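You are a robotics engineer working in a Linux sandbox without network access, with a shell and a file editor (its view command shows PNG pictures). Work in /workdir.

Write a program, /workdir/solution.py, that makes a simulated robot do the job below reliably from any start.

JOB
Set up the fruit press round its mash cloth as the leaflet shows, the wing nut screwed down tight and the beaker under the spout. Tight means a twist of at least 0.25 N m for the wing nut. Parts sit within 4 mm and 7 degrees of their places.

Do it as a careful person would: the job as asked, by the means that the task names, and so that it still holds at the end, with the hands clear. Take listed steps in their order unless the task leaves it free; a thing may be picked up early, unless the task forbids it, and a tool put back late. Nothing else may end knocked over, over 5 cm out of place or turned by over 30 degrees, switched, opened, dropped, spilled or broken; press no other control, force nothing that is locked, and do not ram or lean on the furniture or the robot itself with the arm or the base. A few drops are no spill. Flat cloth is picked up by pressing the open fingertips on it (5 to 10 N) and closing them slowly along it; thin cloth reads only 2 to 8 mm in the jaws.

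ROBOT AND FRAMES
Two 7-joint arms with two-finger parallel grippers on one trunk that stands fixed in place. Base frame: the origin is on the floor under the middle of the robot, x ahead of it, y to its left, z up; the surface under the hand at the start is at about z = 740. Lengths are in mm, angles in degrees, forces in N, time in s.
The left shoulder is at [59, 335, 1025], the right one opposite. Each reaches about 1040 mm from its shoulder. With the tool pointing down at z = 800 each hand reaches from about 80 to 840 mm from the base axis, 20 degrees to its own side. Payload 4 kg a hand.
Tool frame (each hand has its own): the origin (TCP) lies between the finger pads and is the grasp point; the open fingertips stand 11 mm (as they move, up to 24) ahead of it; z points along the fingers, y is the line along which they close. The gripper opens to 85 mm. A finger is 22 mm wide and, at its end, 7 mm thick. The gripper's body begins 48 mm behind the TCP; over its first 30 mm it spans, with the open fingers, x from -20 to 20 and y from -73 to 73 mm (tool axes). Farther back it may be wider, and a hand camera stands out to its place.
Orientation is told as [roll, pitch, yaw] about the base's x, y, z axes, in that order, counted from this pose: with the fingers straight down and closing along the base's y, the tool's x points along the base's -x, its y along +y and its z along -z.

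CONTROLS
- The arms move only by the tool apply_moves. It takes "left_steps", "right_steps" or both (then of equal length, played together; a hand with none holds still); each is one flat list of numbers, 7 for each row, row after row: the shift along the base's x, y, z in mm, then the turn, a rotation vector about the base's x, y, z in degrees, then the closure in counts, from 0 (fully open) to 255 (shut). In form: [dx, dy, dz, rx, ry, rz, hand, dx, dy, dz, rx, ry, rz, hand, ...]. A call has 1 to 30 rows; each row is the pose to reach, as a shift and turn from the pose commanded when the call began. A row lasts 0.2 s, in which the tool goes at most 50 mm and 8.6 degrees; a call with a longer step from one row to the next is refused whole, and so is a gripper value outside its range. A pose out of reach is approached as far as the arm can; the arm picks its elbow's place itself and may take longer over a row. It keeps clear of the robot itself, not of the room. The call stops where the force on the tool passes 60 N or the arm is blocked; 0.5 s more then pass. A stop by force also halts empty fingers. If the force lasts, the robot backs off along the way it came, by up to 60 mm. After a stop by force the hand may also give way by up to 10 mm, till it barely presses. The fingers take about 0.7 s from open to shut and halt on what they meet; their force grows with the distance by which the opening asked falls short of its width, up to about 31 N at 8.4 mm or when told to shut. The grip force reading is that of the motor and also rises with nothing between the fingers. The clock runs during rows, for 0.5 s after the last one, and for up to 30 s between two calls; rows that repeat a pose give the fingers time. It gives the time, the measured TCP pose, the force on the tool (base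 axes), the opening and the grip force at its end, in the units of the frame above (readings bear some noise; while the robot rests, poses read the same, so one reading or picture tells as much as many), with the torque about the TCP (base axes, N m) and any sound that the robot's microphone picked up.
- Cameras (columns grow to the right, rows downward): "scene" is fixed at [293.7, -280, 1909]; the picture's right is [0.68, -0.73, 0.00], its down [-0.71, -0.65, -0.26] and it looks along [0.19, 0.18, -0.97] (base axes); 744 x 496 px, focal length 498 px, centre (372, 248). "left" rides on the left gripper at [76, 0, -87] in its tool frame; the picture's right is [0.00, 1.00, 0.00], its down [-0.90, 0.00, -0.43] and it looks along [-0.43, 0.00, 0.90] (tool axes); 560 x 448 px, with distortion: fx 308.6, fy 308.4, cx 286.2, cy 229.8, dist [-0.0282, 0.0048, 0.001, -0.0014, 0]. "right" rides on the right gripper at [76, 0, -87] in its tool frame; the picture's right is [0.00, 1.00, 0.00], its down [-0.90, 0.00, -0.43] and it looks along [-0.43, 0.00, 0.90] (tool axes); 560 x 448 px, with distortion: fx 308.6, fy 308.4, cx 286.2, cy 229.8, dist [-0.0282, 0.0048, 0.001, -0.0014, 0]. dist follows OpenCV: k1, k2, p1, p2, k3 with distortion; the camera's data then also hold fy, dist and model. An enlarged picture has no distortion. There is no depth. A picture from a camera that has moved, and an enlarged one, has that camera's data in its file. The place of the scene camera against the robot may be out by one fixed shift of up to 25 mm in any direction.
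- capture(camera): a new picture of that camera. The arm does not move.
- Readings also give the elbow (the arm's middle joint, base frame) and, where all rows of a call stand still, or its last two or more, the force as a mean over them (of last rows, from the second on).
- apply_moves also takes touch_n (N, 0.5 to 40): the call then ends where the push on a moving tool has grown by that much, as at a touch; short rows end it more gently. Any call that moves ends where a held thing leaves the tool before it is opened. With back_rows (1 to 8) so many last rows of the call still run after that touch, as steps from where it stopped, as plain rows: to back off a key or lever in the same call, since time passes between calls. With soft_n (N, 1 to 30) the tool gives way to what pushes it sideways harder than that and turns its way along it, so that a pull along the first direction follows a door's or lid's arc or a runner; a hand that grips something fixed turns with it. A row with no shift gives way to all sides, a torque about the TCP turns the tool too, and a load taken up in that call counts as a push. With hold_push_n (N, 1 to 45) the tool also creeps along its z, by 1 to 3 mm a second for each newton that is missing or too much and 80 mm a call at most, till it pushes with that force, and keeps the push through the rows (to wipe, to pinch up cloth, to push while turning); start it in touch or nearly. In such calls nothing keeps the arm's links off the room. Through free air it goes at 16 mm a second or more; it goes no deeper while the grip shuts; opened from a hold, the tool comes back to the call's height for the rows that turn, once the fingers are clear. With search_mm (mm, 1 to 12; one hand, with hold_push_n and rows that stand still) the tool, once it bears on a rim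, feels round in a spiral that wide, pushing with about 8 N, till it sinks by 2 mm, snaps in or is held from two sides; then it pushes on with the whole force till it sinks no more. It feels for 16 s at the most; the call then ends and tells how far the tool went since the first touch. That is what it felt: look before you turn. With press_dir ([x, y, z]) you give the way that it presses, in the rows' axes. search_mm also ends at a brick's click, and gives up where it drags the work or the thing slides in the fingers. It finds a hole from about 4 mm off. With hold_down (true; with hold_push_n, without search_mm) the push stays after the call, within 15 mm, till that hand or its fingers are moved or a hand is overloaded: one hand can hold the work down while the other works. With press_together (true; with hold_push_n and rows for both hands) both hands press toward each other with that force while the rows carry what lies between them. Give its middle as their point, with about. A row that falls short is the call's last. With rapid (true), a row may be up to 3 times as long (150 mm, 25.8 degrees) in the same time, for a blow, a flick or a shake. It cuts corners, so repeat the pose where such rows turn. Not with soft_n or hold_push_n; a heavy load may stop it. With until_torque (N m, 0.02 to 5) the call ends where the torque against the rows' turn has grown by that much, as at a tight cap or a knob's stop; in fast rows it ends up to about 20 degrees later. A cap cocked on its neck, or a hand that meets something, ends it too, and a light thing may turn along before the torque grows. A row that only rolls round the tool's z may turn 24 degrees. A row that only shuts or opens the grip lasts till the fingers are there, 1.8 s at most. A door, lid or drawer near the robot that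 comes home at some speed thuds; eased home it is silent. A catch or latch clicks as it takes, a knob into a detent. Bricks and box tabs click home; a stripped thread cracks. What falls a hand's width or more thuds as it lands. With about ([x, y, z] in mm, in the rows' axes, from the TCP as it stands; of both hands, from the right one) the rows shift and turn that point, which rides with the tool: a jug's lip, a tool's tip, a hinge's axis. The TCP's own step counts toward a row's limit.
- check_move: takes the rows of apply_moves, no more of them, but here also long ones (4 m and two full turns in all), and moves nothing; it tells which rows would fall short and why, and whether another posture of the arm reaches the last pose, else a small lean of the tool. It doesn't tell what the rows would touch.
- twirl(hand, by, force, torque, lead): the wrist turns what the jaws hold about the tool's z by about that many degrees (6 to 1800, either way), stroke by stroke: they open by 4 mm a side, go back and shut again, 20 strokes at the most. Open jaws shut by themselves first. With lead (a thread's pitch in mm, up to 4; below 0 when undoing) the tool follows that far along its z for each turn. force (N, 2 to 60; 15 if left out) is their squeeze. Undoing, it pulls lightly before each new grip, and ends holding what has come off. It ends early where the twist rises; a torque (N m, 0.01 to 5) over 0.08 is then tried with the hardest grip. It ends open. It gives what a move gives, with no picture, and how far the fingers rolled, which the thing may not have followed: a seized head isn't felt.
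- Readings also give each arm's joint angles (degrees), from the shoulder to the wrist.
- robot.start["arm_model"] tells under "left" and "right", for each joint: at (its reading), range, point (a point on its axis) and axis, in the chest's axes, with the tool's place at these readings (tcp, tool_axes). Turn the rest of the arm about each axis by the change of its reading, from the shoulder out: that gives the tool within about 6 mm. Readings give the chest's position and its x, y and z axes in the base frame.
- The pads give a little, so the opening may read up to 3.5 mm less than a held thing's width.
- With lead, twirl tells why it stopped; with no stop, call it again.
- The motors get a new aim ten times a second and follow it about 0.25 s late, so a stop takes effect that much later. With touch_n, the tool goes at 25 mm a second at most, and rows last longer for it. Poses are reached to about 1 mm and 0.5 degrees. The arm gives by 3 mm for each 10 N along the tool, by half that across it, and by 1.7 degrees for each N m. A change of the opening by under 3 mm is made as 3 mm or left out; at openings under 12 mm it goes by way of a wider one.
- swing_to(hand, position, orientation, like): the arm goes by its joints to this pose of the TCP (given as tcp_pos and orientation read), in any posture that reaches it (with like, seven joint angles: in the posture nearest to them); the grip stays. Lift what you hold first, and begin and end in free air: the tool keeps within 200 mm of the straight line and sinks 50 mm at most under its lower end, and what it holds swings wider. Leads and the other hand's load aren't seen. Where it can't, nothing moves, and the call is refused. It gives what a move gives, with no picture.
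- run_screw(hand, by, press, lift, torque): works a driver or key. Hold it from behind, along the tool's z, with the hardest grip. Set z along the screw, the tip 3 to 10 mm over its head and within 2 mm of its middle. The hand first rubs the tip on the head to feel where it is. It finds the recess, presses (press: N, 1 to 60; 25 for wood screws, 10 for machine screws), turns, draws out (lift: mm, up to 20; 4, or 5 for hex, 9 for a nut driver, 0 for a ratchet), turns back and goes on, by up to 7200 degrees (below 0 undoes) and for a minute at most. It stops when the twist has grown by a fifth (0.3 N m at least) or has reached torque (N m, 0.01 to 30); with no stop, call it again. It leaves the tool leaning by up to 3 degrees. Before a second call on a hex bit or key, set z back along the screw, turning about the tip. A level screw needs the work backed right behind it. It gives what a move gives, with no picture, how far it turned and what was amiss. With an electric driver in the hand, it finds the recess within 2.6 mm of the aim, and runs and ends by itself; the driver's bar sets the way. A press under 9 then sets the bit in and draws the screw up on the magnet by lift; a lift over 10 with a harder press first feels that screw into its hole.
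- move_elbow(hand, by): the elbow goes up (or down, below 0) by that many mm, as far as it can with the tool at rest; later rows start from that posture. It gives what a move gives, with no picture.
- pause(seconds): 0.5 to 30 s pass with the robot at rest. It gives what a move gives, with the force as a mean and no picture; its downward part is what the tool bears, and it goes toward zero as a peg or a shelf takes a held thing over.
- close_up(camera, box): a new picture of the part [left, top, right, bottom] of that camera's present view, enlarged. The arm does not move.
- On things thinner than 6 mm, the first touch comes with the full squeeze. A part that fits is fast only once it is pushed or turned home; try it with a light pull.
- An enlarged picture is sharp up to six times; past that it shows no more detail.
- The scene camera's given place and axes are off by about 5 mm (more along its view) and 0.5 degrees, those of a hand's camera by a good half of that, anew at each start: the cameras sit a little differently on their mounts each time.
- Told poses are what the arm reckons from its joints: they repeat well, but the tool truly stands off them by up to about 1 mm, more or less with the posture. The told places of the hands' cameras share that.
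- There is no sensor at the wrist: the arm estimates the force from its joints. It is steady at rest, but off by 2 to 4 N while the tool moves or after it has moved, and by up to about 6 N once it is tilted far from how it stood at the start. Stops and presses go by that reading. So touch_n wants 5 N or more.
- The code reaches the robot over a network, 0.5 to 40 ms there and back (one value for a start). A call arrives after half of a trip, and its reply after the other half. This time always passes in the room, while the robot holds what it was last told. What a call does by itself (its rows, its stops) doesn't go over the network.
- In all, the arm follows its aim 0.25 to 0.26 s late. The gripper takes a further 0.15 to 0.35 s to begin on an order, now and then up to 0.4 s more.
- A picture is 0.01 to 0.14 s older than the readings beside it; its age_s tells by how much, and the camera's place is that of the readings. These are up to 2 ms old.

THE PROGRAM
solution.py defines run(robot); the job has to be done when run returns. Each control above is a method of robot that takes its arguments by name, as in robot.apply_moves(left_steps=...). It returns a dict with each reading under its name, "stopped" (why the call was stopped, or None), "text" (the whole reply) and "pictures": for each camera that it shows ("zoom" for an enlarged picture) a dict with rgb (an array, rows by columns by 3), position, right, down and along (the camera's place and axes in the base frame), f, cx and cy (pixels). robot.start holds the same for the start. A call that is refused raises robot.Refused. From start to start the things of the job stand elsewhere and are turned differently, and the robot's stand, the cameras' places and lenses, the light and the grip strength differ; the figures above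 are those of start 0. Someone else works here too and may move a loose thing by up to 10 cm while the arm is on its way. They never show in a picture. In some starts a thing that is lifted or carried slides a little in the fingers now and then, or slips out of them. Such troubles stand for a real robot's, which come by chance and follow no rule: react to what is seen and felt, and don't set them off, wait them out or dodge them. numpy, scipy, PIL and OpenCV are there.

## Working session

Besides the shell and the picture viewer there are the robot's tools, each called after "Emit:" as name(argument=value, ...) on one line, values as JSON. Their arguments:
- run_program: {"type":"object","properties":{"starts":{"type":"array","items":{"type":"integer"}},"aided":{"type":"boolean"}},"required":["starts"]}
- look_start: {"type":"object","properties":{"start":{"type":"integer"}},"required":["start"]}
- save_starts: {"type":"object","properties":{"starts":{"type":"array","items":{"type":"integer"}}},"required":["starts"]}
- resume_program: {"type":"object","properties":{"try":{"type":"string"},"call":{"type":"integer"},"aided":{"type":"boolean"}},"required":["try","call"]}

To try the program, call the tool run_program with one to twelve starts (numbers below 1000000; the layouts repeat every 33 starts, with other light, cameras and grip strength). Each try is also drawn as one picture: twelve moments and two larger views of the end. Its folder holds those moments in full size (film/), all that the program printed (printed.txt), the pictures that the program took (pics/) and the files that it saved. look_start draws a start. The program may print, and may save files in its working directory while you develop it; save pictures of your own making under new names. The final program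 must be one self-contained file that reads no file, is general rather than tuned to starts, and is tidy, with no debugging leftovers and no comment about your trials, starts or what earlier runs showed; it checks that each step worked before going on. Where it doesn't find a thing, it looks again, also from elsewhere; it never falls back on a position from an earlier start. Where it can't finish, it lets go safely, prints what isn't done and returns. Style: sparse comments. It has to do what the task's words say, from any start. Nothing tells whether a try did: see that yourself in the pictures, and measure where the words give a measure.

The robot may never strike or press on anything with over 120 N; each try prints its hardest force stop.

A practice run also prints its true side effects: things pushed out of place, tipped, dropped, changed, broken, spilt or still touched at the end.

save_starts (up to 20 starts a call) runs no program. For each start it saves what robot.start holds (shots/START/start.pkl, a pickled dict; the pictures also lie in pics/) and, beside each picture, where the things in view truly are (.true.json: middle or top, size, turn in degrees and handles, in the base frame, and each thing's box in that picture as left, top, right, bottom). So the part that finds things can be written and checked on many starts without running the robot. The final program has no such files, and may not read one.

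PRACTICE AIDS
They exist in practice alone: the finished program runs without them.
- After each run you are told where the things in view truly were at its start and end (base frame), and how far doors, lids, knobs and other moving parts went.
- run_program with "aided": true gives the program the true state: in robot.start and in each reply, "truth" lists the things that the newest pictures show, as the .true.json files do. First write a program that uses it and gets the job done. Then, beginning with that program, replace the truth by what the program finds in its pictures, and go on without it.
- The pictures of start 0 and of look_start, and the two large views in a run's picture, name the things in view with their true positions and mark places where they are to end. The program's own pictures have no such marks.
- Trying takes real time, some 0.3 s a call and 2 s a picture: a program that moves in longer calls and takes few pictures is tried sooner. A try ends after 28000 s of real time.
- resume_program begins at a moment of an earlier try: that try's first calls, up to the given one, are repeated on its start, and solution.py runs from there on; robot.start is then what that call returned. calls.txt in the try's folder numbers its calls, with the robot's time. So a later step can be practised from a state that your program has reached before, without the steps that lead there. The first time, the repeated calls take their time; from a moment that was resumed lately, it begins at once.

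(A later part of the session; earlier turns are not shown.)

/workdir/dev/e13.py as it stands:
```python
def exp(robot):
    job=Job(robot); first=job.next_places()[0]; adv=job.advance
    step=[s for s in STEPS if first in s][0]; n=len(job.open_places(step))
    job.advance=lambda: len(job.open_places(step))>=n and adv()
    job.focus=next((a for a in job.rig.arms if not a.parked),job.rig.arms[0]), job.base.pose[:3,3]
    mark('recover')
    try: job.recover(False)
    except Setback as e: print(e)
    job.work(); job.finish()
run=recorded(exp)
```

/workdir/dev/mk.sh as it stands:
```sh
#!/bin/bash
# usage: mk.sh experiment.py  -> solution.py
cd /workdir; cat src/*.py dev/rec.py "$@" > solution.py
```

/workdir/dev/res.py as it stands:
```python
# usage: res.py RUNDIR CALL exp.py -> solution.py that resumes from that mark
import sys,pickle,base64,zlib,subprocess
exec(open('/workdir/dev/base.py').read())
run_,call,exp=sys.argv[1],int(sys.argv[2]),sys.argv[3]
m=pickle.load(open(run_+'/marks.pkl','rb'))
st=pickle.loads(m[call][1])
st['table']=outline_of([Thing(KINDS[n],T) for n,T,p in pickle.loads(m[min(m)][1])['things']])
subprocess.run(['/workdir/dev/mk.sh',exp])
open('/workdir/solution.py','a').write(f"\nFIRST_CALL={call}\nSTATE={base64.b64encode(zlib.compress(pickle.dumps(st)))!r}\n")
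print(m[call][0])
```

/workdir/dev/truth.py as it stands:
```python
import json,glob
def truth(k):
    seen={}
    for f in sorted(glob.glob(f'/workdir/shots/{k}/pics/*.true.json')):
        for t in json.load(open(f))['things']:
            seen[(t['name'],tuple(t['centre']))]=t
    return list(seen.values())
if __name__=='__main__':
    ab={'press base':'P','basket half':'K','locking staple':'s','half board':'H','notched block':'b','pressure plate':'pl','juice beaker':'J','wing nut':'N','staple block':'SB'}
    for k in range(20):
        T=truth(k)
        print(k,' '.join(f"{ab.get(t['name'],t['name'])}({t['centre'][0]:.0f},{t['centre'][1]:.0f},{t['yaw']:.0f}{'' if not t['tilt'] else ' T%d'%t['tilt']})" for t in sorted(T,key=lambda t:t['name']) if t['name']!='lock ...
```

```bash
cd /workdir && grep -v "still there\|    go " runs/049_start10/notes.txt | cut -c1-200 | head -80
```

```text
[164] MARK recover
[178]   assembly [ 0.32  0.22 -0.1   0.02 -0.06 -0.1 ] e0.56
[178] VERIFY half board 1.1 mm 0.2 deg e0.62/0.62
[178]   colours 0.65 0.00
[182]   on wood half board [541. -12. 915.] 78 t0 e0.32 u0.21 True
[182]   on wood half board [528. -17. 916.] 114 t0 e0.27 u0.24 False
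[182]   on wood half board [556. -18. 917.] 64 t0 e0.26 u0.18 False
[182]   on wood half board [536. -27. 943.] 77 t0 e0.24 u0.14 False
[182]   on wood half board [536. -15. 925.] 90 t0 e0.27 u0.21 True
[182]   on wood half board [539. -21. 903.] 91 t0 e0.25 u0.25 False
[182]   on wood half board [550. -22. 907.] 68 t0 e0.28 u0.24 False
[182]   on wood half board [556. -19. 913.] 43 t0 e0.30 u0.17 True
[182]   on wood half board [520. -21. 926.] 125 t0 e0.25 u0.18 True
[182]   on wood half board [561. -30. 916.] 18 t0 e0.29 u0.17 False
[182]   on wood half board [561. -46. 916.] -15 t0 e0.32 u0.15 False
[182]   on wood half board [520. -13. 906.] 102 t0 e0.26 u0.22 False
[188] SEEK half board at [432.51 238.55 737.94] in 3 views: [array([437.95, 232.24, 743.25])]
[188]   half board [443. 225. 753.] -47 t180 e0.25 c0.77 n3.0
[188]   half board [443. 224. 756.] -47 t140 e0.85 c0.95 n3.0
[188]   half board [437. 231. 767.] -47 t40 e0.50 c0.88 n3.0
[188]   half board [440. 228. 763.] -47 t26 e0.34 c0.89 n3.0
[188]   half board [443. 225. 753.] -47 t180 e0.25 c0.77 n3.0
[188]   half board [443. 225. 753.] -47 t180 e0.25 c0.77 n3.0
[188]   half board [443. 224. 756.] -47 t140 e0.85 c0.95 n3.0
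[188]   half board [437. 231. 767.] -47 t40 e0.50 c0.88 n3.0
[188]   half board [450. 233. 767.] 156 t90 e0.10 c0.46 n2.7
[188]   half board [444. 226. 753.] -46 t0 e0.21 c0.78 n3.0
[188]   half board [443. 225. 753.] -47 t180 e0.25 c0.77 n3.0
[188]   half board [443. 224. 756.] -47 t140 e0.85 c0.95 n3.0
[188]   half board [443. 225. 753.] -47 t180 e0.25 c0.77 n3.0
[188]   half board [443. 224. 756.] -47 t140 e0.85 c0.95 n3.0
[188]   half board [437. 231. 767.] -47 t40 e0.50 c0.88 n3.0
[188]   half board [437. 231. 767.] -47 t40 e0.50 c0.88 n3.0
[188] FOUND half board [443.42 224.48 756.23] -47 t140
[188]   staples [-0.72 -0.4 ]
[188] MARK step
[188] === detour half board left cost 4.0 width 11.8 lean 51 clock 359.5
[191] confirm half board [ 0.2  -0.09 -0.11  0.01  0.01 -0.03] e0.89 c0.90 n1.00
[194]   gripped None gap 12.1 of 11.8 force [-2.3  0.8 -0.6] off [-0.14 -0.13  0.35 -0.16  0.23 -0.12]
[195]   grasp [-0.22  0.07  0.2   0.1  -0.2  -0.39] e0.87
[198]   hold [-0.24  0.1   0.21  0.06 -0.23 -0.39] e0.79/0.88/0.88 gap 12.1 f [-2.6  1.7 -0.4]
[201]   hold [-0.25  0.14  0.22  0.01 -0.26 -0.37] e0.82/0.88/0.88 gap 12.1 f [-2.4  1.2 -1.9]
[203]   hold [-0.26  0.16  0.23 -0.02 -0.29 -0.38] e0.83/0.89/0.89 gap 12.1 f [-1.8 -0.4 -2.7]
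[203]   line up [ 0.03 -0.2   0.1   0.07  0.02 -0.05] lag [-0.23 -0.38  0.05 -0.13 -0.07  0.09]
[203] MARK lower
[204]   lowered: left -0.6 force [-1.8 -0.2  0. ] lag [ 0.25 -0.41  0.38 -0.15  0.04  0.06]
[205]   let go: gap 23.9 force [-1.1  0.  -2.2] way [  6.02 -33.31  55.49]
[210]   on wood half board [552.  19. 923.] 64 t0 e0.49 u0.10 True
[210]   on wood half board [535. -13. 906.] 115 t0 e0.49 u0.00 False
[210]   on wood half board [538.  -8. 903.] -75 t0 e0.41 u0.06 False
[210]   on wood half board [533.   4. 908.] 118 t11 e0.65 u0.09 False
[210]   on wood half board [542.   8. 917.] 87 t14 e0.60 u0.06 True
[210]   on wood half board [545.   7. 920.] 57 t0 e0.50 u0.04 True
[210]   on wood half board [435. -14. 767.] 90 t0 e0.45 u0.14 True
[210]   on wood half board [555.  13. 923.] -163 t0 e0.23 u0.05 True
[210]   on wood half board [562. -34. 917.] -43 t0 e0.50 u0.09 False
[210]   on wood half board [405. -50. 767.] -170 t0 e0.73 u0.12 True
[210]   on wood half board [549.  -6. 927.] -52 t0 e0.27 u0.03 False
[210]   on wood half board [554.   5. 927.] 30 t10 e0.40 u0.03 True
[216] SEEK half board at [478.08 189.29 734.48] in 3 views: [array([480.46, 189.52, 742.43])]
[216]   half board [484. 179. 753.] -60 t0 e0.77 c0.95 n3.0
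[216]   half board [484. 179. 753.] -60 t0 e0.77 c0.95 n3.0
[216]   half board [482. 183. 753.] -60 t0 e0.36 c0.83 n3.0
[216]   half board [484. 179. 753.] -60 t0 e0.77 c0.95 n3.0
[216]   half board [484. 179. 753.] -60 t0 e0.77 c0.95 n3.0
[216]   half board [484. 179. 753.] -60 t0 e0.77 c0.95 n3.0
[216]   half board [478. 186. 767.] -51 t90 e0.32 c0.51 n3.0
[216]   half board [497. 183. 753.] -54 t0 e0.22 c0.61 n3.0
[216]   half board [484. 179. 753.] -60 t0 e0.77 c0.95 n3.0
[216]   half board [484. 179. 753.] -60 t0 e0.77 c0.95 n3.0
[216]   half board [484. 179. 753.] -60 t0 e0.77 c0.95 n3.0
[216]   half board [484. 179. 753.] -60 t0 e0.77 c0.95 n3.0
[216] FOUND half board [484.48 178.93 752.96] -60 t0
[216] MARK step
[216] === half board left cost 1.5 width 14 lean 8 clock 445.3
[219] elbow 28 [5.8, 40.2, -11.7, 93.9, 2.4, 52.0, 133.7] [ 0.18  0.14  0.08 -0.04 -0.14  0.04] 475.6
[220] confirm half board [ 0.15  0.12 -0.02  0.    0.   -0.11] e0.91 c0.97 n0.97
[223]   gripped None gap 14.0 of 14 force [-0.9  1.3 -1.6] off [-0.06  0.12  0.08  0.11  0.    0.11]
[224]   grasp [ 0.05  0.06 -0.03 -0.09 -0.01  0.08] e0.86
[227]   hold [ 0.05  0.06 -0.02 -0.09 -0.05  0.09] e0.80/0.81/0.81 gap 14.0 f [ 0.2  1.3 -3. ]
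```

View /workdir/runs/049_start10/film.png

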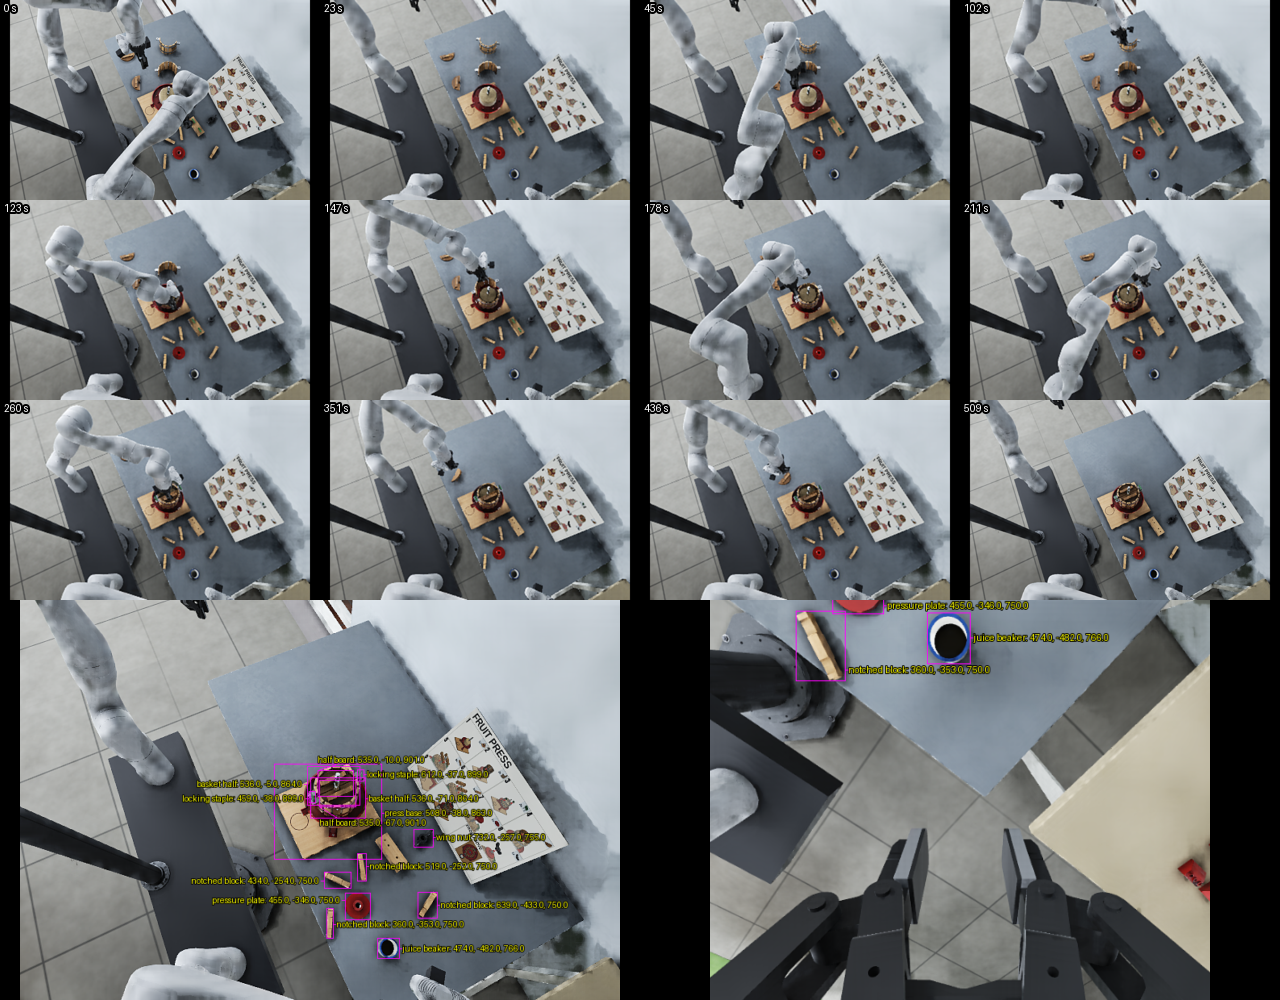

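```bash
cd /workdir && grep -n "MARK\|TEST\|FOUND\|SETBACK\|===" runs/047_start7/notes.txt | sed -n 14,30p; python dev/res.py runs/047_start7 161 dev/e13.py
```

```text
165:[127] === half board left cost 1.4 width 14 lean 8 clock 223.3
180:[143] MARK lower
186:[147] MARK step
187:[147] === half board right cost 2.9 width 14 lean 24 clock 258.1
194:[161] TEST DROP half board at [ 27.38  -0.72 255.89]
195:[161] SETBACK test drop
196:[161] MARK recover
491:[278] MARK step
492:[278] SETBACK no half board is in sight
493:[278] MARK recover
760:[398] MARK step
761:[398] SETBACK no half board is in sight
762:[398] MARK recover
1048:[512] MARK step
1049:[512] SETBACK no half board is in sight
recover
```

Emit:
resume_program(try="047_start7", call=161)

```text
start 7: the program ran to its end; ended at 383 s after 43 calls; force stops 0; side effects: none; picture: runs/050_start7/film.png
truly, at the start (base frame, mm): press base middle [637.0, 91.0, 863.0], turned -94.0 degrees; basket half middle [647.0, 295.0, 786.0], turned 112.0 degrees; locking staple middle [746.0, -93.0, 767.0], turned -115.0 degrees; basket half middle [680.0, 475.0, 786.0], turned -100.0 degrees; locking staple middle [719.0, -151.0, 767.0], turned -115.0 degrees; half board middle [483.0, 283.0, 753.0], turned -95.0 degrees; half board middle [471.0, 464.0, 753.0], turned -150.0 degrees; notched block middle [416.0, 154.0, 750.0], turned 49.0 degrees; notched block middle [439.0, 59.0, 750.0], turned -88.0 degrees; notched block middle [437.0, -124.0, 750.0], turned 30.0 degrees; notched block middle [463.0, -216.0, 750.0], turned -24.0 degrees; pressure plate middle [472.0, -334.0, 750.0], turned -85.0 degrees; juice beaker middle [555.0, -122.0, 766.0], turned 5.0 degrees; wing nut middle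 [601.0, -216.0, 755.0], turned 151.0 degrees
truly, at the end (base frame, mm): press base middle [637.0, 91.0, 863.0], turned -94.0 degrees; basket half middle [667.0, 122.0, 864.0], turned 86.0 degrees; locking staple middle [740.0, 83.0, 899.0], turned -95.0 degrees; basket half middle [662.0, 56.0, 864.0], turned -94.0 degrees; locking staple middle [589.0, 94.0, 899.0], turned -94.0 degrees; half board middle [663.0, 61.0, 901.0], turned -94.0 degrees; half board middle [667.0, 117.0, 901.0], turned 86.0 degrees; notched block middle [416.0, 154.0, 750.0], turned 49.0 degrees; notched block middle [439.0, 59.0, 750.0], turned -88.0 degrees; notched block middle [437.0, -124.0, 750.0], turned 30.0 degrees; notched block middle [463.0, -216.0, 750.0], turned -24.0 degrees; pressure plate middle [472.0, -334.0, 750.0], turned -85.0 degrees; juice beaker middle [555.0, -122.0, 766.0], turned 5.0 degrees; wing nut middle [601.0, -216.0, 755.0], turned 151.0 degrees
Not done: lower block, lower block, upper block, upper block, pressure plate, wing nut, beaker, tightening the wing nut
MB 264 calls 204 real time 110 cpu 49
```

```bash
cd /workdir && dev/mk.sh dev/e14.py
```

```text
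(no output)
```

Emit:
run_program(starts=[0,3,7,10,15,20])

```text
start 0: the program ran to its end; ended at 1632 s after 601 calls; force stops 0; side effects: press board0 on the floor; picture: runs/051_start0/film.png
truly, at the start (base frame, mm): press base middle [626.0, -43.0, 863.0], turned -88.0 degrees; basket half middle [565.0, 147.0, 786.0], turned -82.0 degrees; locking staple middle [561.0, -223.0, 767.0], turned -107.0 degrees; basket half middle [635.0, 293.0, 786.0], turned 71.0 degrees; locking staple middle [542.0, -285.0, 767.0], turned -107.0 degrees; half board middle [402.0, 99.0, 753.0], turned -171.0 degrees; half board middle [433.0, 345.0, 753.0], turned -169.0 degrees; notched block middle [399.0, -41.0, 750.0], turned 79.0 degrees; notched block middle [452.0, -412.0, 750.0], turned -135.0 degrees; notched block middle [450.0, -255.0, 750.0], turned 156.0 degrees; notched block middle [519.0, -443.0, 750.0], turned 91.0 degrees; pressure plate middle [422.0, -517.0, 750.0], turned -137.0 degrees; juice beaker middle [690.0, -372.0, 766.0], turned 23.0 degrees; wing nut middle [566.0, -403.0, 755.0], turned -77.0 degrees; staple block middle [551.0, -254.0, 755.0], turned -107.0 degrees
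truly, at the end (base frame, mm): press base middle [626.0, -43.0, 863.0], turned -88.0 degrees; basket half middle [655.0, -75.0, 864.0], turned -88.0 degrees; locking staple middle [729.0, -40.0, 899.0], turned -89.0 degrees; basket half middle [652.0, -9.0, 864.0], turned 92.0 degrees; locking staple middle [578.0, -44.0, 899.0], turned -88.0 degrees; half board middle [652.0, -14.0, 901.0], turned 91.0 degrees; notched block middle [399.0, -41.0, 750.0], turned 79.0 degrees; notched block middle [452.0, -412.0, 750.0], turned -135.0 degrees; notched block middle [450.0, -255.0, 750.0], turned 156.0 degrees; notched block middle [519.0, -443.0, 750.0], turned 91.0 degrees; pressure plate middle [422.0, -517.0, 750.0], turned -137.0 degrees; juice beaker middle [690.0, -372.0, 766.0], turned 23.0 degrees; wing nut middle [566.0, -403.0, 755.0], turned -77.0 degrees
Setback: the basket half did not come up
Setback: test drop
Setback: no half board is in sight
Setback: no half board is in sight
Setback: no half board is in sight
Setback: no half board is in sight
Not done: half board, lower block, lower block, upper block, upper block, pressure plate, wing nut, beaker, tightening the wing nut
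MB 324 calls 601 real time 2228 cpu 802

start 3: the program ran to its end; ended at 1209 s after 613 calls; force stops 0; side effects: none; picture: runs/051_start3/film.png
truly, at the start (base frame, mm): press base middle [643.0, 11.0, 863.0], turned -89.0 degrees; basket half middle [722.0, 201.0, 786.0], turned -82.0 degrees; locking staple middle [646.0, -183.0, 767.0], turned -127.0 degrees; basket half middle [754.0, 351.0, 786.0], turned 38.0 degrees; locking staple middle [608.0, -233.0, 767.0], turned -127.0 degrees; half board middle [450.0, -38.0, 753.0], turned 12.0 degrees; half board middle [497.0, 303.0, 753.0], turned 75.0 degrees; notched block middle [481.0, -145.0, 750.0], turned 178.0 degrees; notched block middle [530.0, -217.0, 750.0], turned -71.0 degrees; notched block middle [499.0, -321.0, 750.0], turned 131.0 degrees; notched block middle [732.0, -372.0, 750.0], turned 24.0 degrees; pressure plate middle [539.0, -425.0, 750.0], turned -24.0 degrees; juice beaker middle [854.0, -68.0, 766.0], turned -165.0 degrees; wing nut middle [629.0, -302.0, 755.0], turned 5.0 degrees; staple block middle [627.0, -208.0, 755.0], turned -127.0 degrees
truly, at the end (base frame, mm): press base middle [643.0, 11.0, 863.0], turned -89.0 degrees; basket half middle [671.0, -21.0, 864.0], turned -88.0 degrees; locking staple middle [593.0, 9.0, 899.0], turned 91.0 degrees; basket half middle [670.0, 44.0, 864.0], turned 92.0 degrees; locking staple middle [745.0, 14.0, 899.0], turned -87.0 degrees; half board middle [671.0, -16.0, 901.0], turned -89.0 degrees; half board middle [670.0, 39.0, 901.0], turned 91.0 degrees; notched block middle [694.0, 12.0, 918.0], turned 92.0 degrees; notched block middle [646.0, 11.0, 918.0], turned -88.0 degrees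; notched block middle [669.0, 36.0, 932.0], turned 2.0 degrees; notched block middle [671.0, -13.0, 932.0], turned 2.0 degrees; pressure plate middle [670.0, 12.0, 952.0], turned -98.0 degrees; juice beaker middle [544.0, 9.0, 780.0], turned 161.0 degrees; wing nut middle [670.0, 12.0, 977.0], turned -3.0 degrees
Setback: the fingers did not get hold of the half board
Setback: test drop
Setback: test drop
Setback: test drop
The fruit press is set up.
MB 313 calls 613 real time 1545 cpu 298

start 7: the program ran to its end; ended at 1790 s after 619 calls; force stops 0; side effects: press board1 on the floor; picture: runs/051_start7/film.png
truly, at the start (base frame, mm): press base middle [637.0, 91.0, 863.0], turned -94.0 degrees; basket half middle [647.0, 295.0, 786.0], turned 112.0 degrees; locking staple middle [746.0, -93.0, 767.0], turned -115.0 degrees; basket half middle [680.0, 475.0, 786.0], turned -100.0 degrees; locking staple middle [719.0, -151.0, 767.0], turned -115.0 degrees; half board middle [483.0, 283.0, 753.0], turned -95.0 degrees; half board middle [471.0, 464.0, 753.0], turned -150.0 degrees; notched block middle [416.0, 154.0, 750.0], turned 49.0 degrees; notched block middle [439.0, 59.0, 750.0], turned -88.0 degrees; notched block middle [437.0, -124.0, 750.0], turned 30.0 degrees; notched block middle [463.0, -216.0, 750.0], turned -24.0 degrees; pressure plate middle [472.0, -334.0, 750.0], turned -85.0 degrees; juice beaker middle [555.0, -122.0, 766.0], turned 5.0 degrees; wing nut middle [601.0, -216.0, 755.0], turned 151.0 degrees
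truly, at the end (base frame, mm): press base middle [637.0, 91.0, 863.0], turned -94.0 degrees; basket half middle [668.0, 121.0, 864.0], turned 86.0 degrees; locking staple middle [741.0, 84.0, 899.0], turned -93.0 degrees; basket half middle [663.0, 56.0, 864.0], turned -94.0 degrees; locking staple middle [589.0, 93.0, 899.0], turned -94.0 degrees; half board middle [663.0, 61.0, 901.0], turned -94.0 degrees; notched block middle [416.0, 154.0, 750.0], turned 49.0 degrees; notched block middle [439.0, 59.0, 750.0], turned -88.0 degrees; notched block middle [437.0, -124.0, 750.0], turned 30.0 degrees; notched block middle [463.0, -216.0, 750.0], turned -24.0 degrees; pressure plate middle [472.0, -334.0, 750.0], turned -85.0 degrees; juice beaker middle [555.0, -122.0, 766.0], turned 5.0 degrees; wing nut middle [601.0, -216.0, 755.0], turned 151.0 degrees
Setback: test drop
Setback: no half board is in sight
Setback: no half board is in sight
Setback: no half board is in sight
Setback: no half board is in sight
Not done: half board, lower block, lower block, upper block, upper block, pressure plate, wing nut, beaker, tightening the wing nut
MB 328 calls 619 real time 2396 cpu 869

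start 10: the program ran to its end; ended at 1717 s after 625 calls; force stops 0; side effects: press board0 on the floor; press board0 is still touched; picture: runs/051_start10/film.png
truly, at the start (base frame, mm): press base middle [508.0, -38.0, 863.0], turned -90.0 degrees; basket half middle [637.0, 171.0, 786.0], turned 71.0 degrees; locking staple middle [619.0, -222.0, 767.0], turned -84.0 degrees; basket half middle [719.0, 332.0, 786.0], turned -130.0 degrees; locking staple middle [625.0, -286.0, 767.0], turned -84.0 degrees; half board middle [409.0, 186.0, 753.0], turned 155.0 degrees; half board middle [437.0, 399.0, 753.0], turned -100.0 degrees; notched block middle [360.0, -353.0, 750.0], turned -121.0 degrees; notched block middle [434.0, -254.0, 750.0], turned -51.0 degrees; notched block middle [639.0, -433.0, 750.0], turned -153.0 degrees; notched block middle [519.0, -252.0, 750.0], turned -110.0 degrees; pressure plate middle [455.0, -346.0, 750.0], turned 87.0 degrees; juice beaker middle [474.0, -482.0, 766.0], turned 75.0 degrees; wing nut middle [732.0, -257.0, 755.0], turned 14.0 degrees; staple block middle [622.0, -254.0, 755.0], turned -84.0 degrees
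truly, at the end (base frame, mm): press base middle [508.0, -38.0, 863.0], turned -90.0 degrees; basket half middle [536.0, -5.0, 864.0], turned 90.0 degrees; locking staple middle [459.0, -37.0, 899.0], turned -92.0 degrees; basket half middle [534.0, -70.0, 864.0], turned -90.0 degrees; locking staple middle [612.0, -38.0, 899.0], turned -92.0 degrees; half board middle [80.0, 182.0, 67.0], turned 147.0 degrees; half board middle [535.0, -10.0, 901.0], turned 90.0 degrees; notched block middle [360.0, -353.0, 750.0], turned -121.0 degrees; notched block middle [434.0, -254.0, 750.0], turned -51.0 degrees; notched block middle [639.0, -433.0, 750.0], turned -153.0 degrees; notched block middle [519.0, -252.0, 750.0], turned -110.0 degrees; pressure plate middle [455.0, -346.0, 750.0], turned 87.0 degrees; juice beaker middle [474.0, -482.0, 766.0], turned 75.0 degrees; wing nut middle [732.0, -257.0, 755.0], turned 14.0 degrees
Setback: test drop
Setback: no half board is in sight
Setback: no half board is in sight
Setback: no half board is in sight
Setback: no half board is in sight
Not done: half board, lower block, lower block, upper block, upper block, pressure plate, wing nut, beaker, tightening the wing nut
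MB 323 calls 625 real time 2382 cpu 762

start 15: the program ran to its end; ended at 1499 s after 535 calls; force stops 0; side effects: none; picture: runs/051_start15/film.png
truly, at the start (base frame, mm): press base middle [630.0, 71.0, 863.0], turned -96.0 degrees; basket half middle [545.0, 252.0, 786.0], turned -93.0 degrees; locking staple middle [637.0, -181.0, 767.0], turned -104.0 degrees; basket half middle [637.0, 372.0, 786.0], turned 82.0 degrees; locking staple middle [621.0, -243.0, 767.0], turned -104.0 degrees; half board middle [399.0, 95.0, 753.0], turned 55.0 degrees; half board middle [487.0, 394.0, 753.0], turned -173.0 degrees; notched block middle [485.0, -109.0, 750.0], turned -1.0 degrees; notched block middle [558.0, -188.0, 750.0], turned -74.0 degrees; notched block middle [571.0, -367.0, 750.0], turned -60.0 degrees; notched block middle [697.0, -338.0, 750.0], turned 162.0 degrees; pressure plate middle [405.0, -410.0, 750.0], turned -65.0 degrees; juice beaker middle [447.0, -223.0, 766.0], turned -19.0 degrees; wing nut middle [717.0, -152.0, 755.0], turned 80.0 degrees; staple block middle [629.0, -212.0, 755.0], turned -104.0 degrees
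truly, at the end (base frame, mm): press base middle [630.0, 71.0, 863.0], turned -96.0 degrees; basket half middle [653.0, 36.0, 864.0], turned -97.0 degrees; locking staple middle [733.0, 60.0, 899.0], turned -99.0 degrees; basket half middle [661.0, 101.0, 864.0], turned 84.0 degrees; locking staple middle [582.0, 76.0, 899.0], turned -97.0 degrees; half board middle [643.0, 37.0, 921.0], turned -90.0 degrees; half board middle [661.0, 96.0, 901.0], turned 83.0 degrees; notched block middle [485.0, -109.0, 750.0], turned -1.0 degrees; notched block middle [558.0, -188.0, 750.0], turned -74.0 degrees; notched block middle [571.0, -367.0, 750.0], turned -60.0 degrees; notched block middle [697.0, -338.0, 750.0], turned 162.0 degrees; pressure plate middle [405.0, -410.0, 750.0], turned -65.0 degrees; juice beaker middle [447.0, -223.0, 766.0], turned -19.0 degrees; wing nut middle [717.0, -152.0, 755.0], turned 80.0 degrees
Setback: test drop
Setback: no half board is in sight
Setback: no half board is in sight
Setback: no half board is in sight
Not done: half board, lower block, lower block, upper block, upper block, pressure plate, wing nut, beaker, tightening the wing nut
MB 329 calls 535 real time 2072 cpu 708

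start 20: the program ran to its end; ended at 1337 s after 665 calls; force stops 0; side effects: none; picture: runs/051_start20/film.png
truly, at the start (base frame, mm): press base middle [553.0, 30.0, 863.0], turned -90.0 degrees; basket half middle [693.0, 241.0, 786.0], turned -90.0 degrees; locking staple middle [643.0, -195.0, 767.0], turned -89.0 degrees; basket half middle [637.0, 379.0, 786.0], turned -149.0 degrees; locking staple middle [644.0, -259.0, 767.0], turned -89.0 degrees; half board middle [493.0, 261.0, 753.0], turned 94.0 degrees; half board middle [437.0, 371.0, 753.0], turned -16.0 degrees; notched block middle [541.0, -224.0, 750.0], turned 172.0 degrees; notched block middle [389.0, -317.0, 750.0], turned 43.0 degrees; notched block middle [726.0, -154.0, 750.0], turned -52.0 degrees; notched block middle [421.0, -139.0, 750.0], turned -167.0 degrees; pressure plate middle [525.0, -461.0, 750.0], turned 31.0 degrees; juice beaker middle [568.0, -150.0, 766.0], turned -139.0 degrees; wing nut middle [419.0, -203.0, 755.0], turned 161.0 degrees; staple block middle [643.0, -227.0, 755.0], turned -89.0 degrees
truly, at the end (base frame, mm): press base middle [553.0, 30.0, 863.0], turned -90.0 degrees; basket half middle [581.0, -3.0, 864.0], turned -90.0 degrees; locking staple middle [657.0, 28.0, 899.0], turned -90.0 degrees; basket half middle [581.0, 62.0, 864.0], turned 90.0 degrees; locking staple middle [505.0, 28.0, 899.0], turned -90.0 degrees; half board middle [580.0, 58.0, 901.0], turned 90.0 degrees; half board middle [581.0, 3.0, 901.0], turned -90.0 degrees; notched block middle [581.0, 6.0, 932.0], turned 1.0 degrees; notched block middle [581.0, 54.0, 932.0], turned 180.0 degrees; notched block middle [605.0, 30.0, 918.0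], turned 90.0 degrees; notched block middle [557.0, 30.0, 918.0], turned 90.0 degrees; pressure plate middle [581.0, 30.0, 951.0], turned 161.0 degrees; juice beaker middle [454.0, 29.0, 780.0], turned -15.0 degrees; wing nut middle [580.0, 30.0, 976.0], turned 108.0 degrees
Setback: test drop
Setback: test drop
Setback: test drop
The fruit press is set up.
MB 296 calls 665 real time 1728 cpu 324
```

```bash
cd /workdir; for s in 0 3 7 10 15 20; do echo "--- $s"; grep -n "TEST\|FOUND\|SETBACK\|SQUARE\|staples \|PUSH" runs/051_start$s/notes.txt | cut -c1-150 | head -24; done
```

```text
--- 0
95:[63] SETBACK the basket half did not come up
132:[88] FOUND basket half [701.35 361.04 770.57] 141 t90
133:[88]   staples []
242:[208] TEST DROP half board at [-106.27 -179.71  310.79]
243:[208] SETBACK test drop
375:[291]   staples [0.17 0.46]
400:[312] SETBACK no half board is in sight
510:[393]   staples [0.14 0.42]
512:[393] SETBACK no half board is in sight
646:[500] SETBACK no half board is in sight
770:[599] SETBACK no half board is in sight
--- 3
168:[134] SETBACK the fingers did not get hold of the half board
218:[160] FOUND half board [438.91  15.25 753.12] 15 t0
219:[160]   staples [0.31 2.23]
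250:[194] TEST DROP half board at [-27.53  -0.56 256.49]
251:[194] SETBACK test drop
285:[214] FOUND on wood half board [651.05  62.3  922.8 ] 98 t0
286:[214]   staples [1.74 0.83]
362:[287] TEST DROP notched block at [  92.62 -102.32  307.49]
363:[287] SETBACK test drop
394:[306] FOUND on wood notched block [526.98 -72.11 760.83] 122 t90
395:[306]   staples [1.72 0.65]
442:[358] TEST DROP notched block at [ 40.04   0.01 276.27]
443:[358] SETBACK test drop
471:[378] FOUND on wood notched block [663.07 -46.11 916.83] 177 t90
472:[378]   staples [1.23 1.68]
602:[574] TEST TWIST 7
603:[574] TEST TWIST -7
610:[584] SQUARE left by -7.8 width 30
618:[600]   staples [ 1.59 -7.01]
623:[608] SQUARE left by 7.3 width 30
--- 7
170:[139] TEST DROP half board at [-51.95 -15.89 338.01]
171:[139] SETBACK test drop
346:[252]   staples [0.97 1.31]
371:[273] SETBACK no half board is in sight
547:[387]   staples [1.2  0.29]
549:[387] SETBACK no half board is in sight
727:[506] SETBACK no half board is in sight
899:[617] SETBACK no half board is in sight
--- 10
164:[138] TEST DROP half board at [-91.42 -38.48 251.38]
165:[138] SETBACK test drop
374:[250]   staples [-2.39 -2.89]
399:[272] SETBACK no half board is in sight
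528:[382]   staples [-1.77 -2.65]
530:[382] SETBACK no half board is in sight
671:[501] SETBACK no half board is in sight
818:[623] SETBACK no half board is in sight
--- 15
190:[162] TEST DROP half board at [ 27.78   0.08 256.41]
191:[162] SETBACK test drop
340:[285]   staples [-0.31 -3.33]
342:[285] SETBACK no half board is in sight
504:[409] SETBACK no half board is in sight
659:[533] SETBACK no half board is in sight
--- 20
187:[161] TEST DROP half board at [-124.39  -64.29  261.55]
188:[161] SETBACK test drop
245:[185] FOUND half board [363.22 246.23 755.93] 147 t139
246:[185]   staples [2.69 1.23]
313:[233] FOUND half board [487.57 256.83 752.87] 2 t0
368:[289] TEST DROP notched block at [134.03  -1.45 263.69]
369:[289] SETBACK test drop
419:[314] FOUND notched block [ 578.07 -115.28  749.94] -33 t0
420:[314]   staples [2.68 2.32]
472:[366] TEST DROP notched block at [ 39.45   0.38 276.57]
473:[366] SETBACK test drop
501:[383] FOUND on wood notched block [578.76 -20.6  917.96] -179 t90
502:[383]   staples [2.04 1.47]
659:[606] TEST TWIST 7
664:[614] SQUARE left by 6.1 width 30
666:[617] TEST TWIST -7
671:[625] SQUARE left by -8.2 width 30
679:[640]   staples [ 4.77 -5.28]
684:[648] SQUARE left by -6.0 width 30
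690:[660] SQUARE left by 6.6 width 30
```

```bash
cd /workdir && sed -n 190,260p runs/051_start15/notes.txt | grep -v "    go \|still there" | cut -c1-160; cat dev/t_wood.py; cat dev/base.py
```

```text
[162] TEST DROP half board at [ 27.78   0.08 256.41]
[162] SETBACK test drop
[162] MARK recover
[173] elbow 67 [-2.7, 45.7, -14.3, 58.7, -35.5, 74.0, 92.5] [-0.11  0.18  0.05 -0.    0.14  0.14] 308.2
[176]   assembly [-0.8  -0.65  0.89 -0.01 -0.05 -0.26] e0.55
[176] VERIFY half board 1.4 mm 0.9 deg e0.62/0.64
[176]   colours 0.02 0.00
[178] elbow 51 [73.7, 25.2, 28.5, 99.8, 25.2, 36.5, -67.3] [ 0.08 -0.3  -0.34 -0.16  0.1   0.28] 317.2
[181] elbow 39 [-5.1, 24.1, -22.4, 101.4, -29.8, 34.3, 68.1] [-0.11 -0.37  0.16  0.25  0.04  0.12] 323.4
[182]   on wood half board [647.  37. 926.] -96 t0 e0.26 u0.24 True
[182]   on wood half board [638.  38. 939.] -96 t0 e0.26 u0.19 True
[182]   on wood half board [653.  35. 916.] -87 t0 e0.28 u0.25 False
[182]   on wood half board [650.  58. 915.] 71 t0 e0.25 u0.22 False
[182]   on wood half board [660.  35. 905.] -85 t0 e0.25 u0.23 False
[182]   on wood half board [641.  58. 934.] 71 t0 e0.26 u0.20 False
[182]   on wood half board [647.  44. 906.] -95 t0 e0.23 u0.22 False
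[182]   on wood half board [636.  51. 938.] 97 t0 e0.25 u0.18 False
[182]   on wood half board [651.  48. 940.] -74 t0 e0.26 u0.17 False
[182]   on wood half board [658.  60. 905.] 73 t0 e0.24 u0.23 False
[182]   on wood half board [635.  42. 938.] -118 t0 e0.24 u0.16 True
[182]   on wood half board [635.  32. 923.] -108 t0 e0.30 u0.19 True
[184] elbow 63 [73.7, 41.5, 25.7, 53.5, 27.6, 83.9, -86.6] [ 0.07  0.21 -0.24  0.1   0.17 -0.  ] 359.7
[189] elbow 29 [-6.2, 36.6, -17.3, 61.9, -34.3, 78.3, 88.3] [-0.49  0.6   0.16 -0.3  -0.07 -0.27] 367.4
[190] SEEK half board at [616.19  25.79 975.69] in 3 views: []
[197] SEEK half board at [558.51 164.04 750.  ] in 3 views: [array([643.81, 140.26, 945.57])]
[197]   half board [662. 128. 956.] 51 t90 e0.43 c0.00 n0.0
[197]   half board [663. 128. 955.] 58 t106 e0.50 c0.57 n0.0
[197]   half board [666. 101. 950.] -22 t0 e0.34 c0.00 n0.0
[197]   half board [678.  93. 938.] -1 t90 e0.39 c0.46 n0.0
[197]   half board [661. 129. 957.] 40 t90 e0.42 c0.00 n0.0
[197]   half board [661. 129. 955.] 49 t105 e0.53 c0.66 n0.0
[197]   half board [657. 102. 936.] -19 t90 e0.36 c0.56 n0.0
[197]   half board [655. 102. 931.] -137 t95 e0.45 c0.51 n0.0
[197]   half board [656. 137. 961.] 16 t90 e0.70 c0.00 n0.0
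[197]   half board [654. 108. 952.] -34 t0 e0.43 c0.00 n0.0
[200] elbow 43 [-6.2, 63.2, -10.2, 49.6, -39.3, 62.5, 94.3] [ 0.19 -0.03 -0.06 -0.19 -0.05  0.2 ] 412.3
[205] SEEK half board at [810.69  34.74 750.  ] in 3 views: []
[215] unwind [-39.9, 14.9, -6.0, 83.0, 1.6, 82.4, 73.7] [ 0.11  0.75 -0.24 -0.08  0.12  0.14] 440.0
exec(open('/workdir/dev/base.py').read())
import os
lines=[]
def note(*a): lines.append(' '.join(map(str,a)))
cases=[l.split() for l in open('/tmp/cases.txt')]
part=int(sys.argv[1]); seen=set()
for k,(d,m,n) in enumerate(cases):
    if (d,n) in seen: continue
    seen.add((d,n))
    if len(seen)%2!=part: continue
    m=int(m)
    try:
        R=Run(d); things,cams,arms=R.state(m); held=[a['load'] for a in arms.values()]
        later=[x for x in R.marks if x>m]
        things=[t for k,t in enumerate(things) if k not in held]
        V=[R.view(p) for p in [p for p in R.pics() if p>m][:5]]; base=things[0]
        V=[v for v in V if not v.enlarged]
    except Exception as e:
        print(d,m,'?',repr(e)[:60]); continue
    placed=sorted([t for t in things if t.place and t.kind in (BOARD,BLOCK)],key=lambda t:PLACES.index(t.place))
    kind=placed[-1].kind if placed else BOARD
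    for gone in [None]+placed[-1:]:
        known=[t for t in things if t is not gone]; lines.clear(); t0=time.time()
        F=find_on_wood(V,kind,base,known)
        best=sorted(lines,key=lambda l:-float(l.split(' u')[1][:4])*float(l.split(' e')[1][:4]))[:2]
        print(d,m,n,kind.name,'hidden' if gone else 'none  ','%.0fs'%(time.time()-t0),'FOUND' if F else '-', [min((difference(F[0].pose@s,gone.pose) for s in likenesses(kind)),key=np.linalg.norm).round(1)] if F and gone else '', [b.split(kind.name)[1] for b in best],flush=True)
import sys,pickle,json,glob,time
for f in sorted(glob.glob('/workdir/src/*.py')): exec(compile(open(f).read(),f,'exec'))
np.set_printoptions(suppress=True,linewidth=200,precision=2)
sys.path.insert(0,'/workdir/dev')
from truth import truth
NAMES={'press base':('base',(0,27.5)),'basket half':('basket',(-32.5,0)),'half board':('board',(-27.5,0)),'notched block':('block',(0,0)),'pressure plate':('plate',(0,0)),'juice beaker':('beaker',(0,0)),'wing nut':('nut',(0,0)),'staple block':('holder',(0,0)),'locking staple':('staple',(0,0))}
def tpose(t):
    n,o=NAMES[t['name']]
    return n,shift(*t['centre'][:2],t['foot_top_z'][0]+(22 if n=='staple' else 0))@turn(z=t['yaw'])@shift(*o)
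def tposes(k): return [tpose(t) for t in truth(k) if t['name'] in NAMES]
def save(ims,out,cols=2):
    ims=[np.dstack([i]*3) if i.ndim==2 else i for i in ims]
    w=max(i.shape[1] for i in ims);h=max(i.shape[0] for i in ims)
    rows=(len(ims)+cols-1)//cols
    W=np.zeros((h*rows,w*cols,3),np.uint8)
    for j,i in enumerate(ims): W[(j//cols)*h:(j//cols)*h+i.shape[0],(j%cols)*w:(j%cols)*w+i.shape[1]]=i
    cv2.imwrite(out,W[...,::-1])
def overlay(v,items,col=(0,255,255),s=1,im=None):
    if im is None: im=cv2.resize(v.rgb,None,fx=s,fy=s,interpolation=cv2.INTER_CUBIC)
    for sh,T in items:
        idx=v.visible(sh,T)
        for q in v.project(apply(T,sh.points[idx]))*s-0.5:
            cv2.circle(im,(int(q[0]*16),int(q[1]*16)),10,col,-1,cv2.LINE_AA,4)
    return im
def toolof(st,c):
    T=shift(*st[c+'_tcp_pos']); T[:3,:3]=Rotation.from_euler('xyz',st[c+'_orientation'],degrees=True).as_matrix()@DOWNWARD; return T
def start_views(k):
    st=pickle.load(open(f'/workdir/shots/{k}/start.pkl','rb')); V=[]
    for c in ('left','right'):
        v=View(st['pictures'][c],Camera()); v.tool=toolof(st,c); v.screens=[(gripper_shape(85),v.tool,3.)]; v.learn_cast(); V.append(v)
    return V

KK=dict(base=BASE,basket=BASKET,board=BOARD,block=BLOCK,plate=PLATE,beaker=BEAKER,nut=NUT,holder=HOLDER,staple=STAPLE)

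def load_log(d):
    out=[]
    with open(d+'/log.pkl','rb') as f:
        while f.peek(1): out.append(pickle.load(f))
    out=out[0] if isinstance(out[0],list) else out
    for name,kw,r,t in out:
        for v in (r.get('pictures') or {}).values() if isinstance(r,dict) else ():
            if isinstance(v['rgb'],str): v['rgb']=Lazy(d+'/'+v['rgb'])
    return out
class Lazy:
    def __init__(s,f): s.f=f
    def __array__(s,*a,**k): return cv2.imread(s.f)
def load_views(run,cams=None):
    L=load_log(run); V=[]; st=L[0][2]; cams=cams or {c:Camera() for c in('left','right','scene')}
    for n,kw,r,t in L[1:]:
        if isinstance(r,tuple): continue
        if 'clock' in r: st=r
        if n in('capture','close_up'):
            c=kw['camera']; v=View(list(r['pictures'].values())[0],cams[c]); v.kind=n; v.name=c
            if c!='scene':
                v.tool=toolof(st,c); v.gap=st[c+'_finger_gap']; v.screens=[(gripper_shape(round(v.gap)),v.tool,3.)]
            V.append(v)
    return V

KINDS={k.name:k for k in (BASE,LEAFLET,BASKET,HOLDER,BOARD,BLOCK,PLATE,BEAKER,NUT,STAPLE,UNSEEN)}
PLACES=[p for st in STEPS for p in st]
def rundir(r): return sorted(glob.glob(f"/workdir/runs/{r}") or glob.glob(f"/workdir/runs/{r}*"))[0]
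class Run:
    def __init__(s,r):
        s.dir=rundir(r); s.log=load_log(s.dir); s.marks=pickle.load(open(s.dir+'/marks.pkl','rb'))
        src=open(s.dir+'/solution.py').read(); s.first=int(src.split('FIRST_CALL=')[1].split()[0]) if '\nFIRST_CALL=' in src else 0
    def state(s,n):
        m=max([k for k in s.marks if k<=n] or [min(s.marks)]); st=pickle.loads(s.marks[m][1]); things=[]
        for name,T,p in st['things']:
            t=Thing(KINDS[name],T); t.place=None if p is None else PLACES[p]; things.append(t)
        cams={}
        for a,d in st['arms'].items():
            cams[a]=Camera(); cams[a].__dict__.update(d['camera'])
        return things,cams,st['arms']
    def reading(s,n):
        for name,kw,r,t in s.log[:n-s.first+1][::-1]:
            if not isinstance(r,tuple) and 'left_tcp_pos' in r: return r
    def view(s,n,cams=None):
        name,kw,r,t=s.log[n-s.first]; c=kw['camera']; cams=cams or s.state(n)[1]
        v=View(list(r['pictures'].values())[0],cams[c],name=='close_up'); st=s.reading(n); v.name=c; v.kind=name; v.n=n
        v.tool=v.told@cams[c].tool; v.tcp=toolof(st,c); v.gap=st[c+'_finger_gap']; v.screens=[(gripper_shape(round(v.gap)),v.tool,1.5)]
        return v
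    def pics(s): return [i+s.first for i,l in enumerate(s.log) if l[0] in('capture','close_up')]
def draw(v,things,s=2,box=None):
    im=cv2.resize(v.rgb,None,fx=s,fy=s,interpolation=cv2.INTER_CUBIC)
    for k,t in enumerate(things):
        idx=v.visible(t.shape,t.pose,screens_of(things,t))
        for q in v.project(apply(t.pose,t.shape.points[idx]))*s-0.5:
            cv2.circle(im,(int(q[0]*16),int(q[1]*16)),14,(255,255,0) if k==len(things)-1 else (0,255,255),-1,cv2.LINE_AA,4)
    if box is not None: im=im[int(box[1]*s):int(box[3]*s),int(box[0]*s):int(box[2]*s)]
    return im
```

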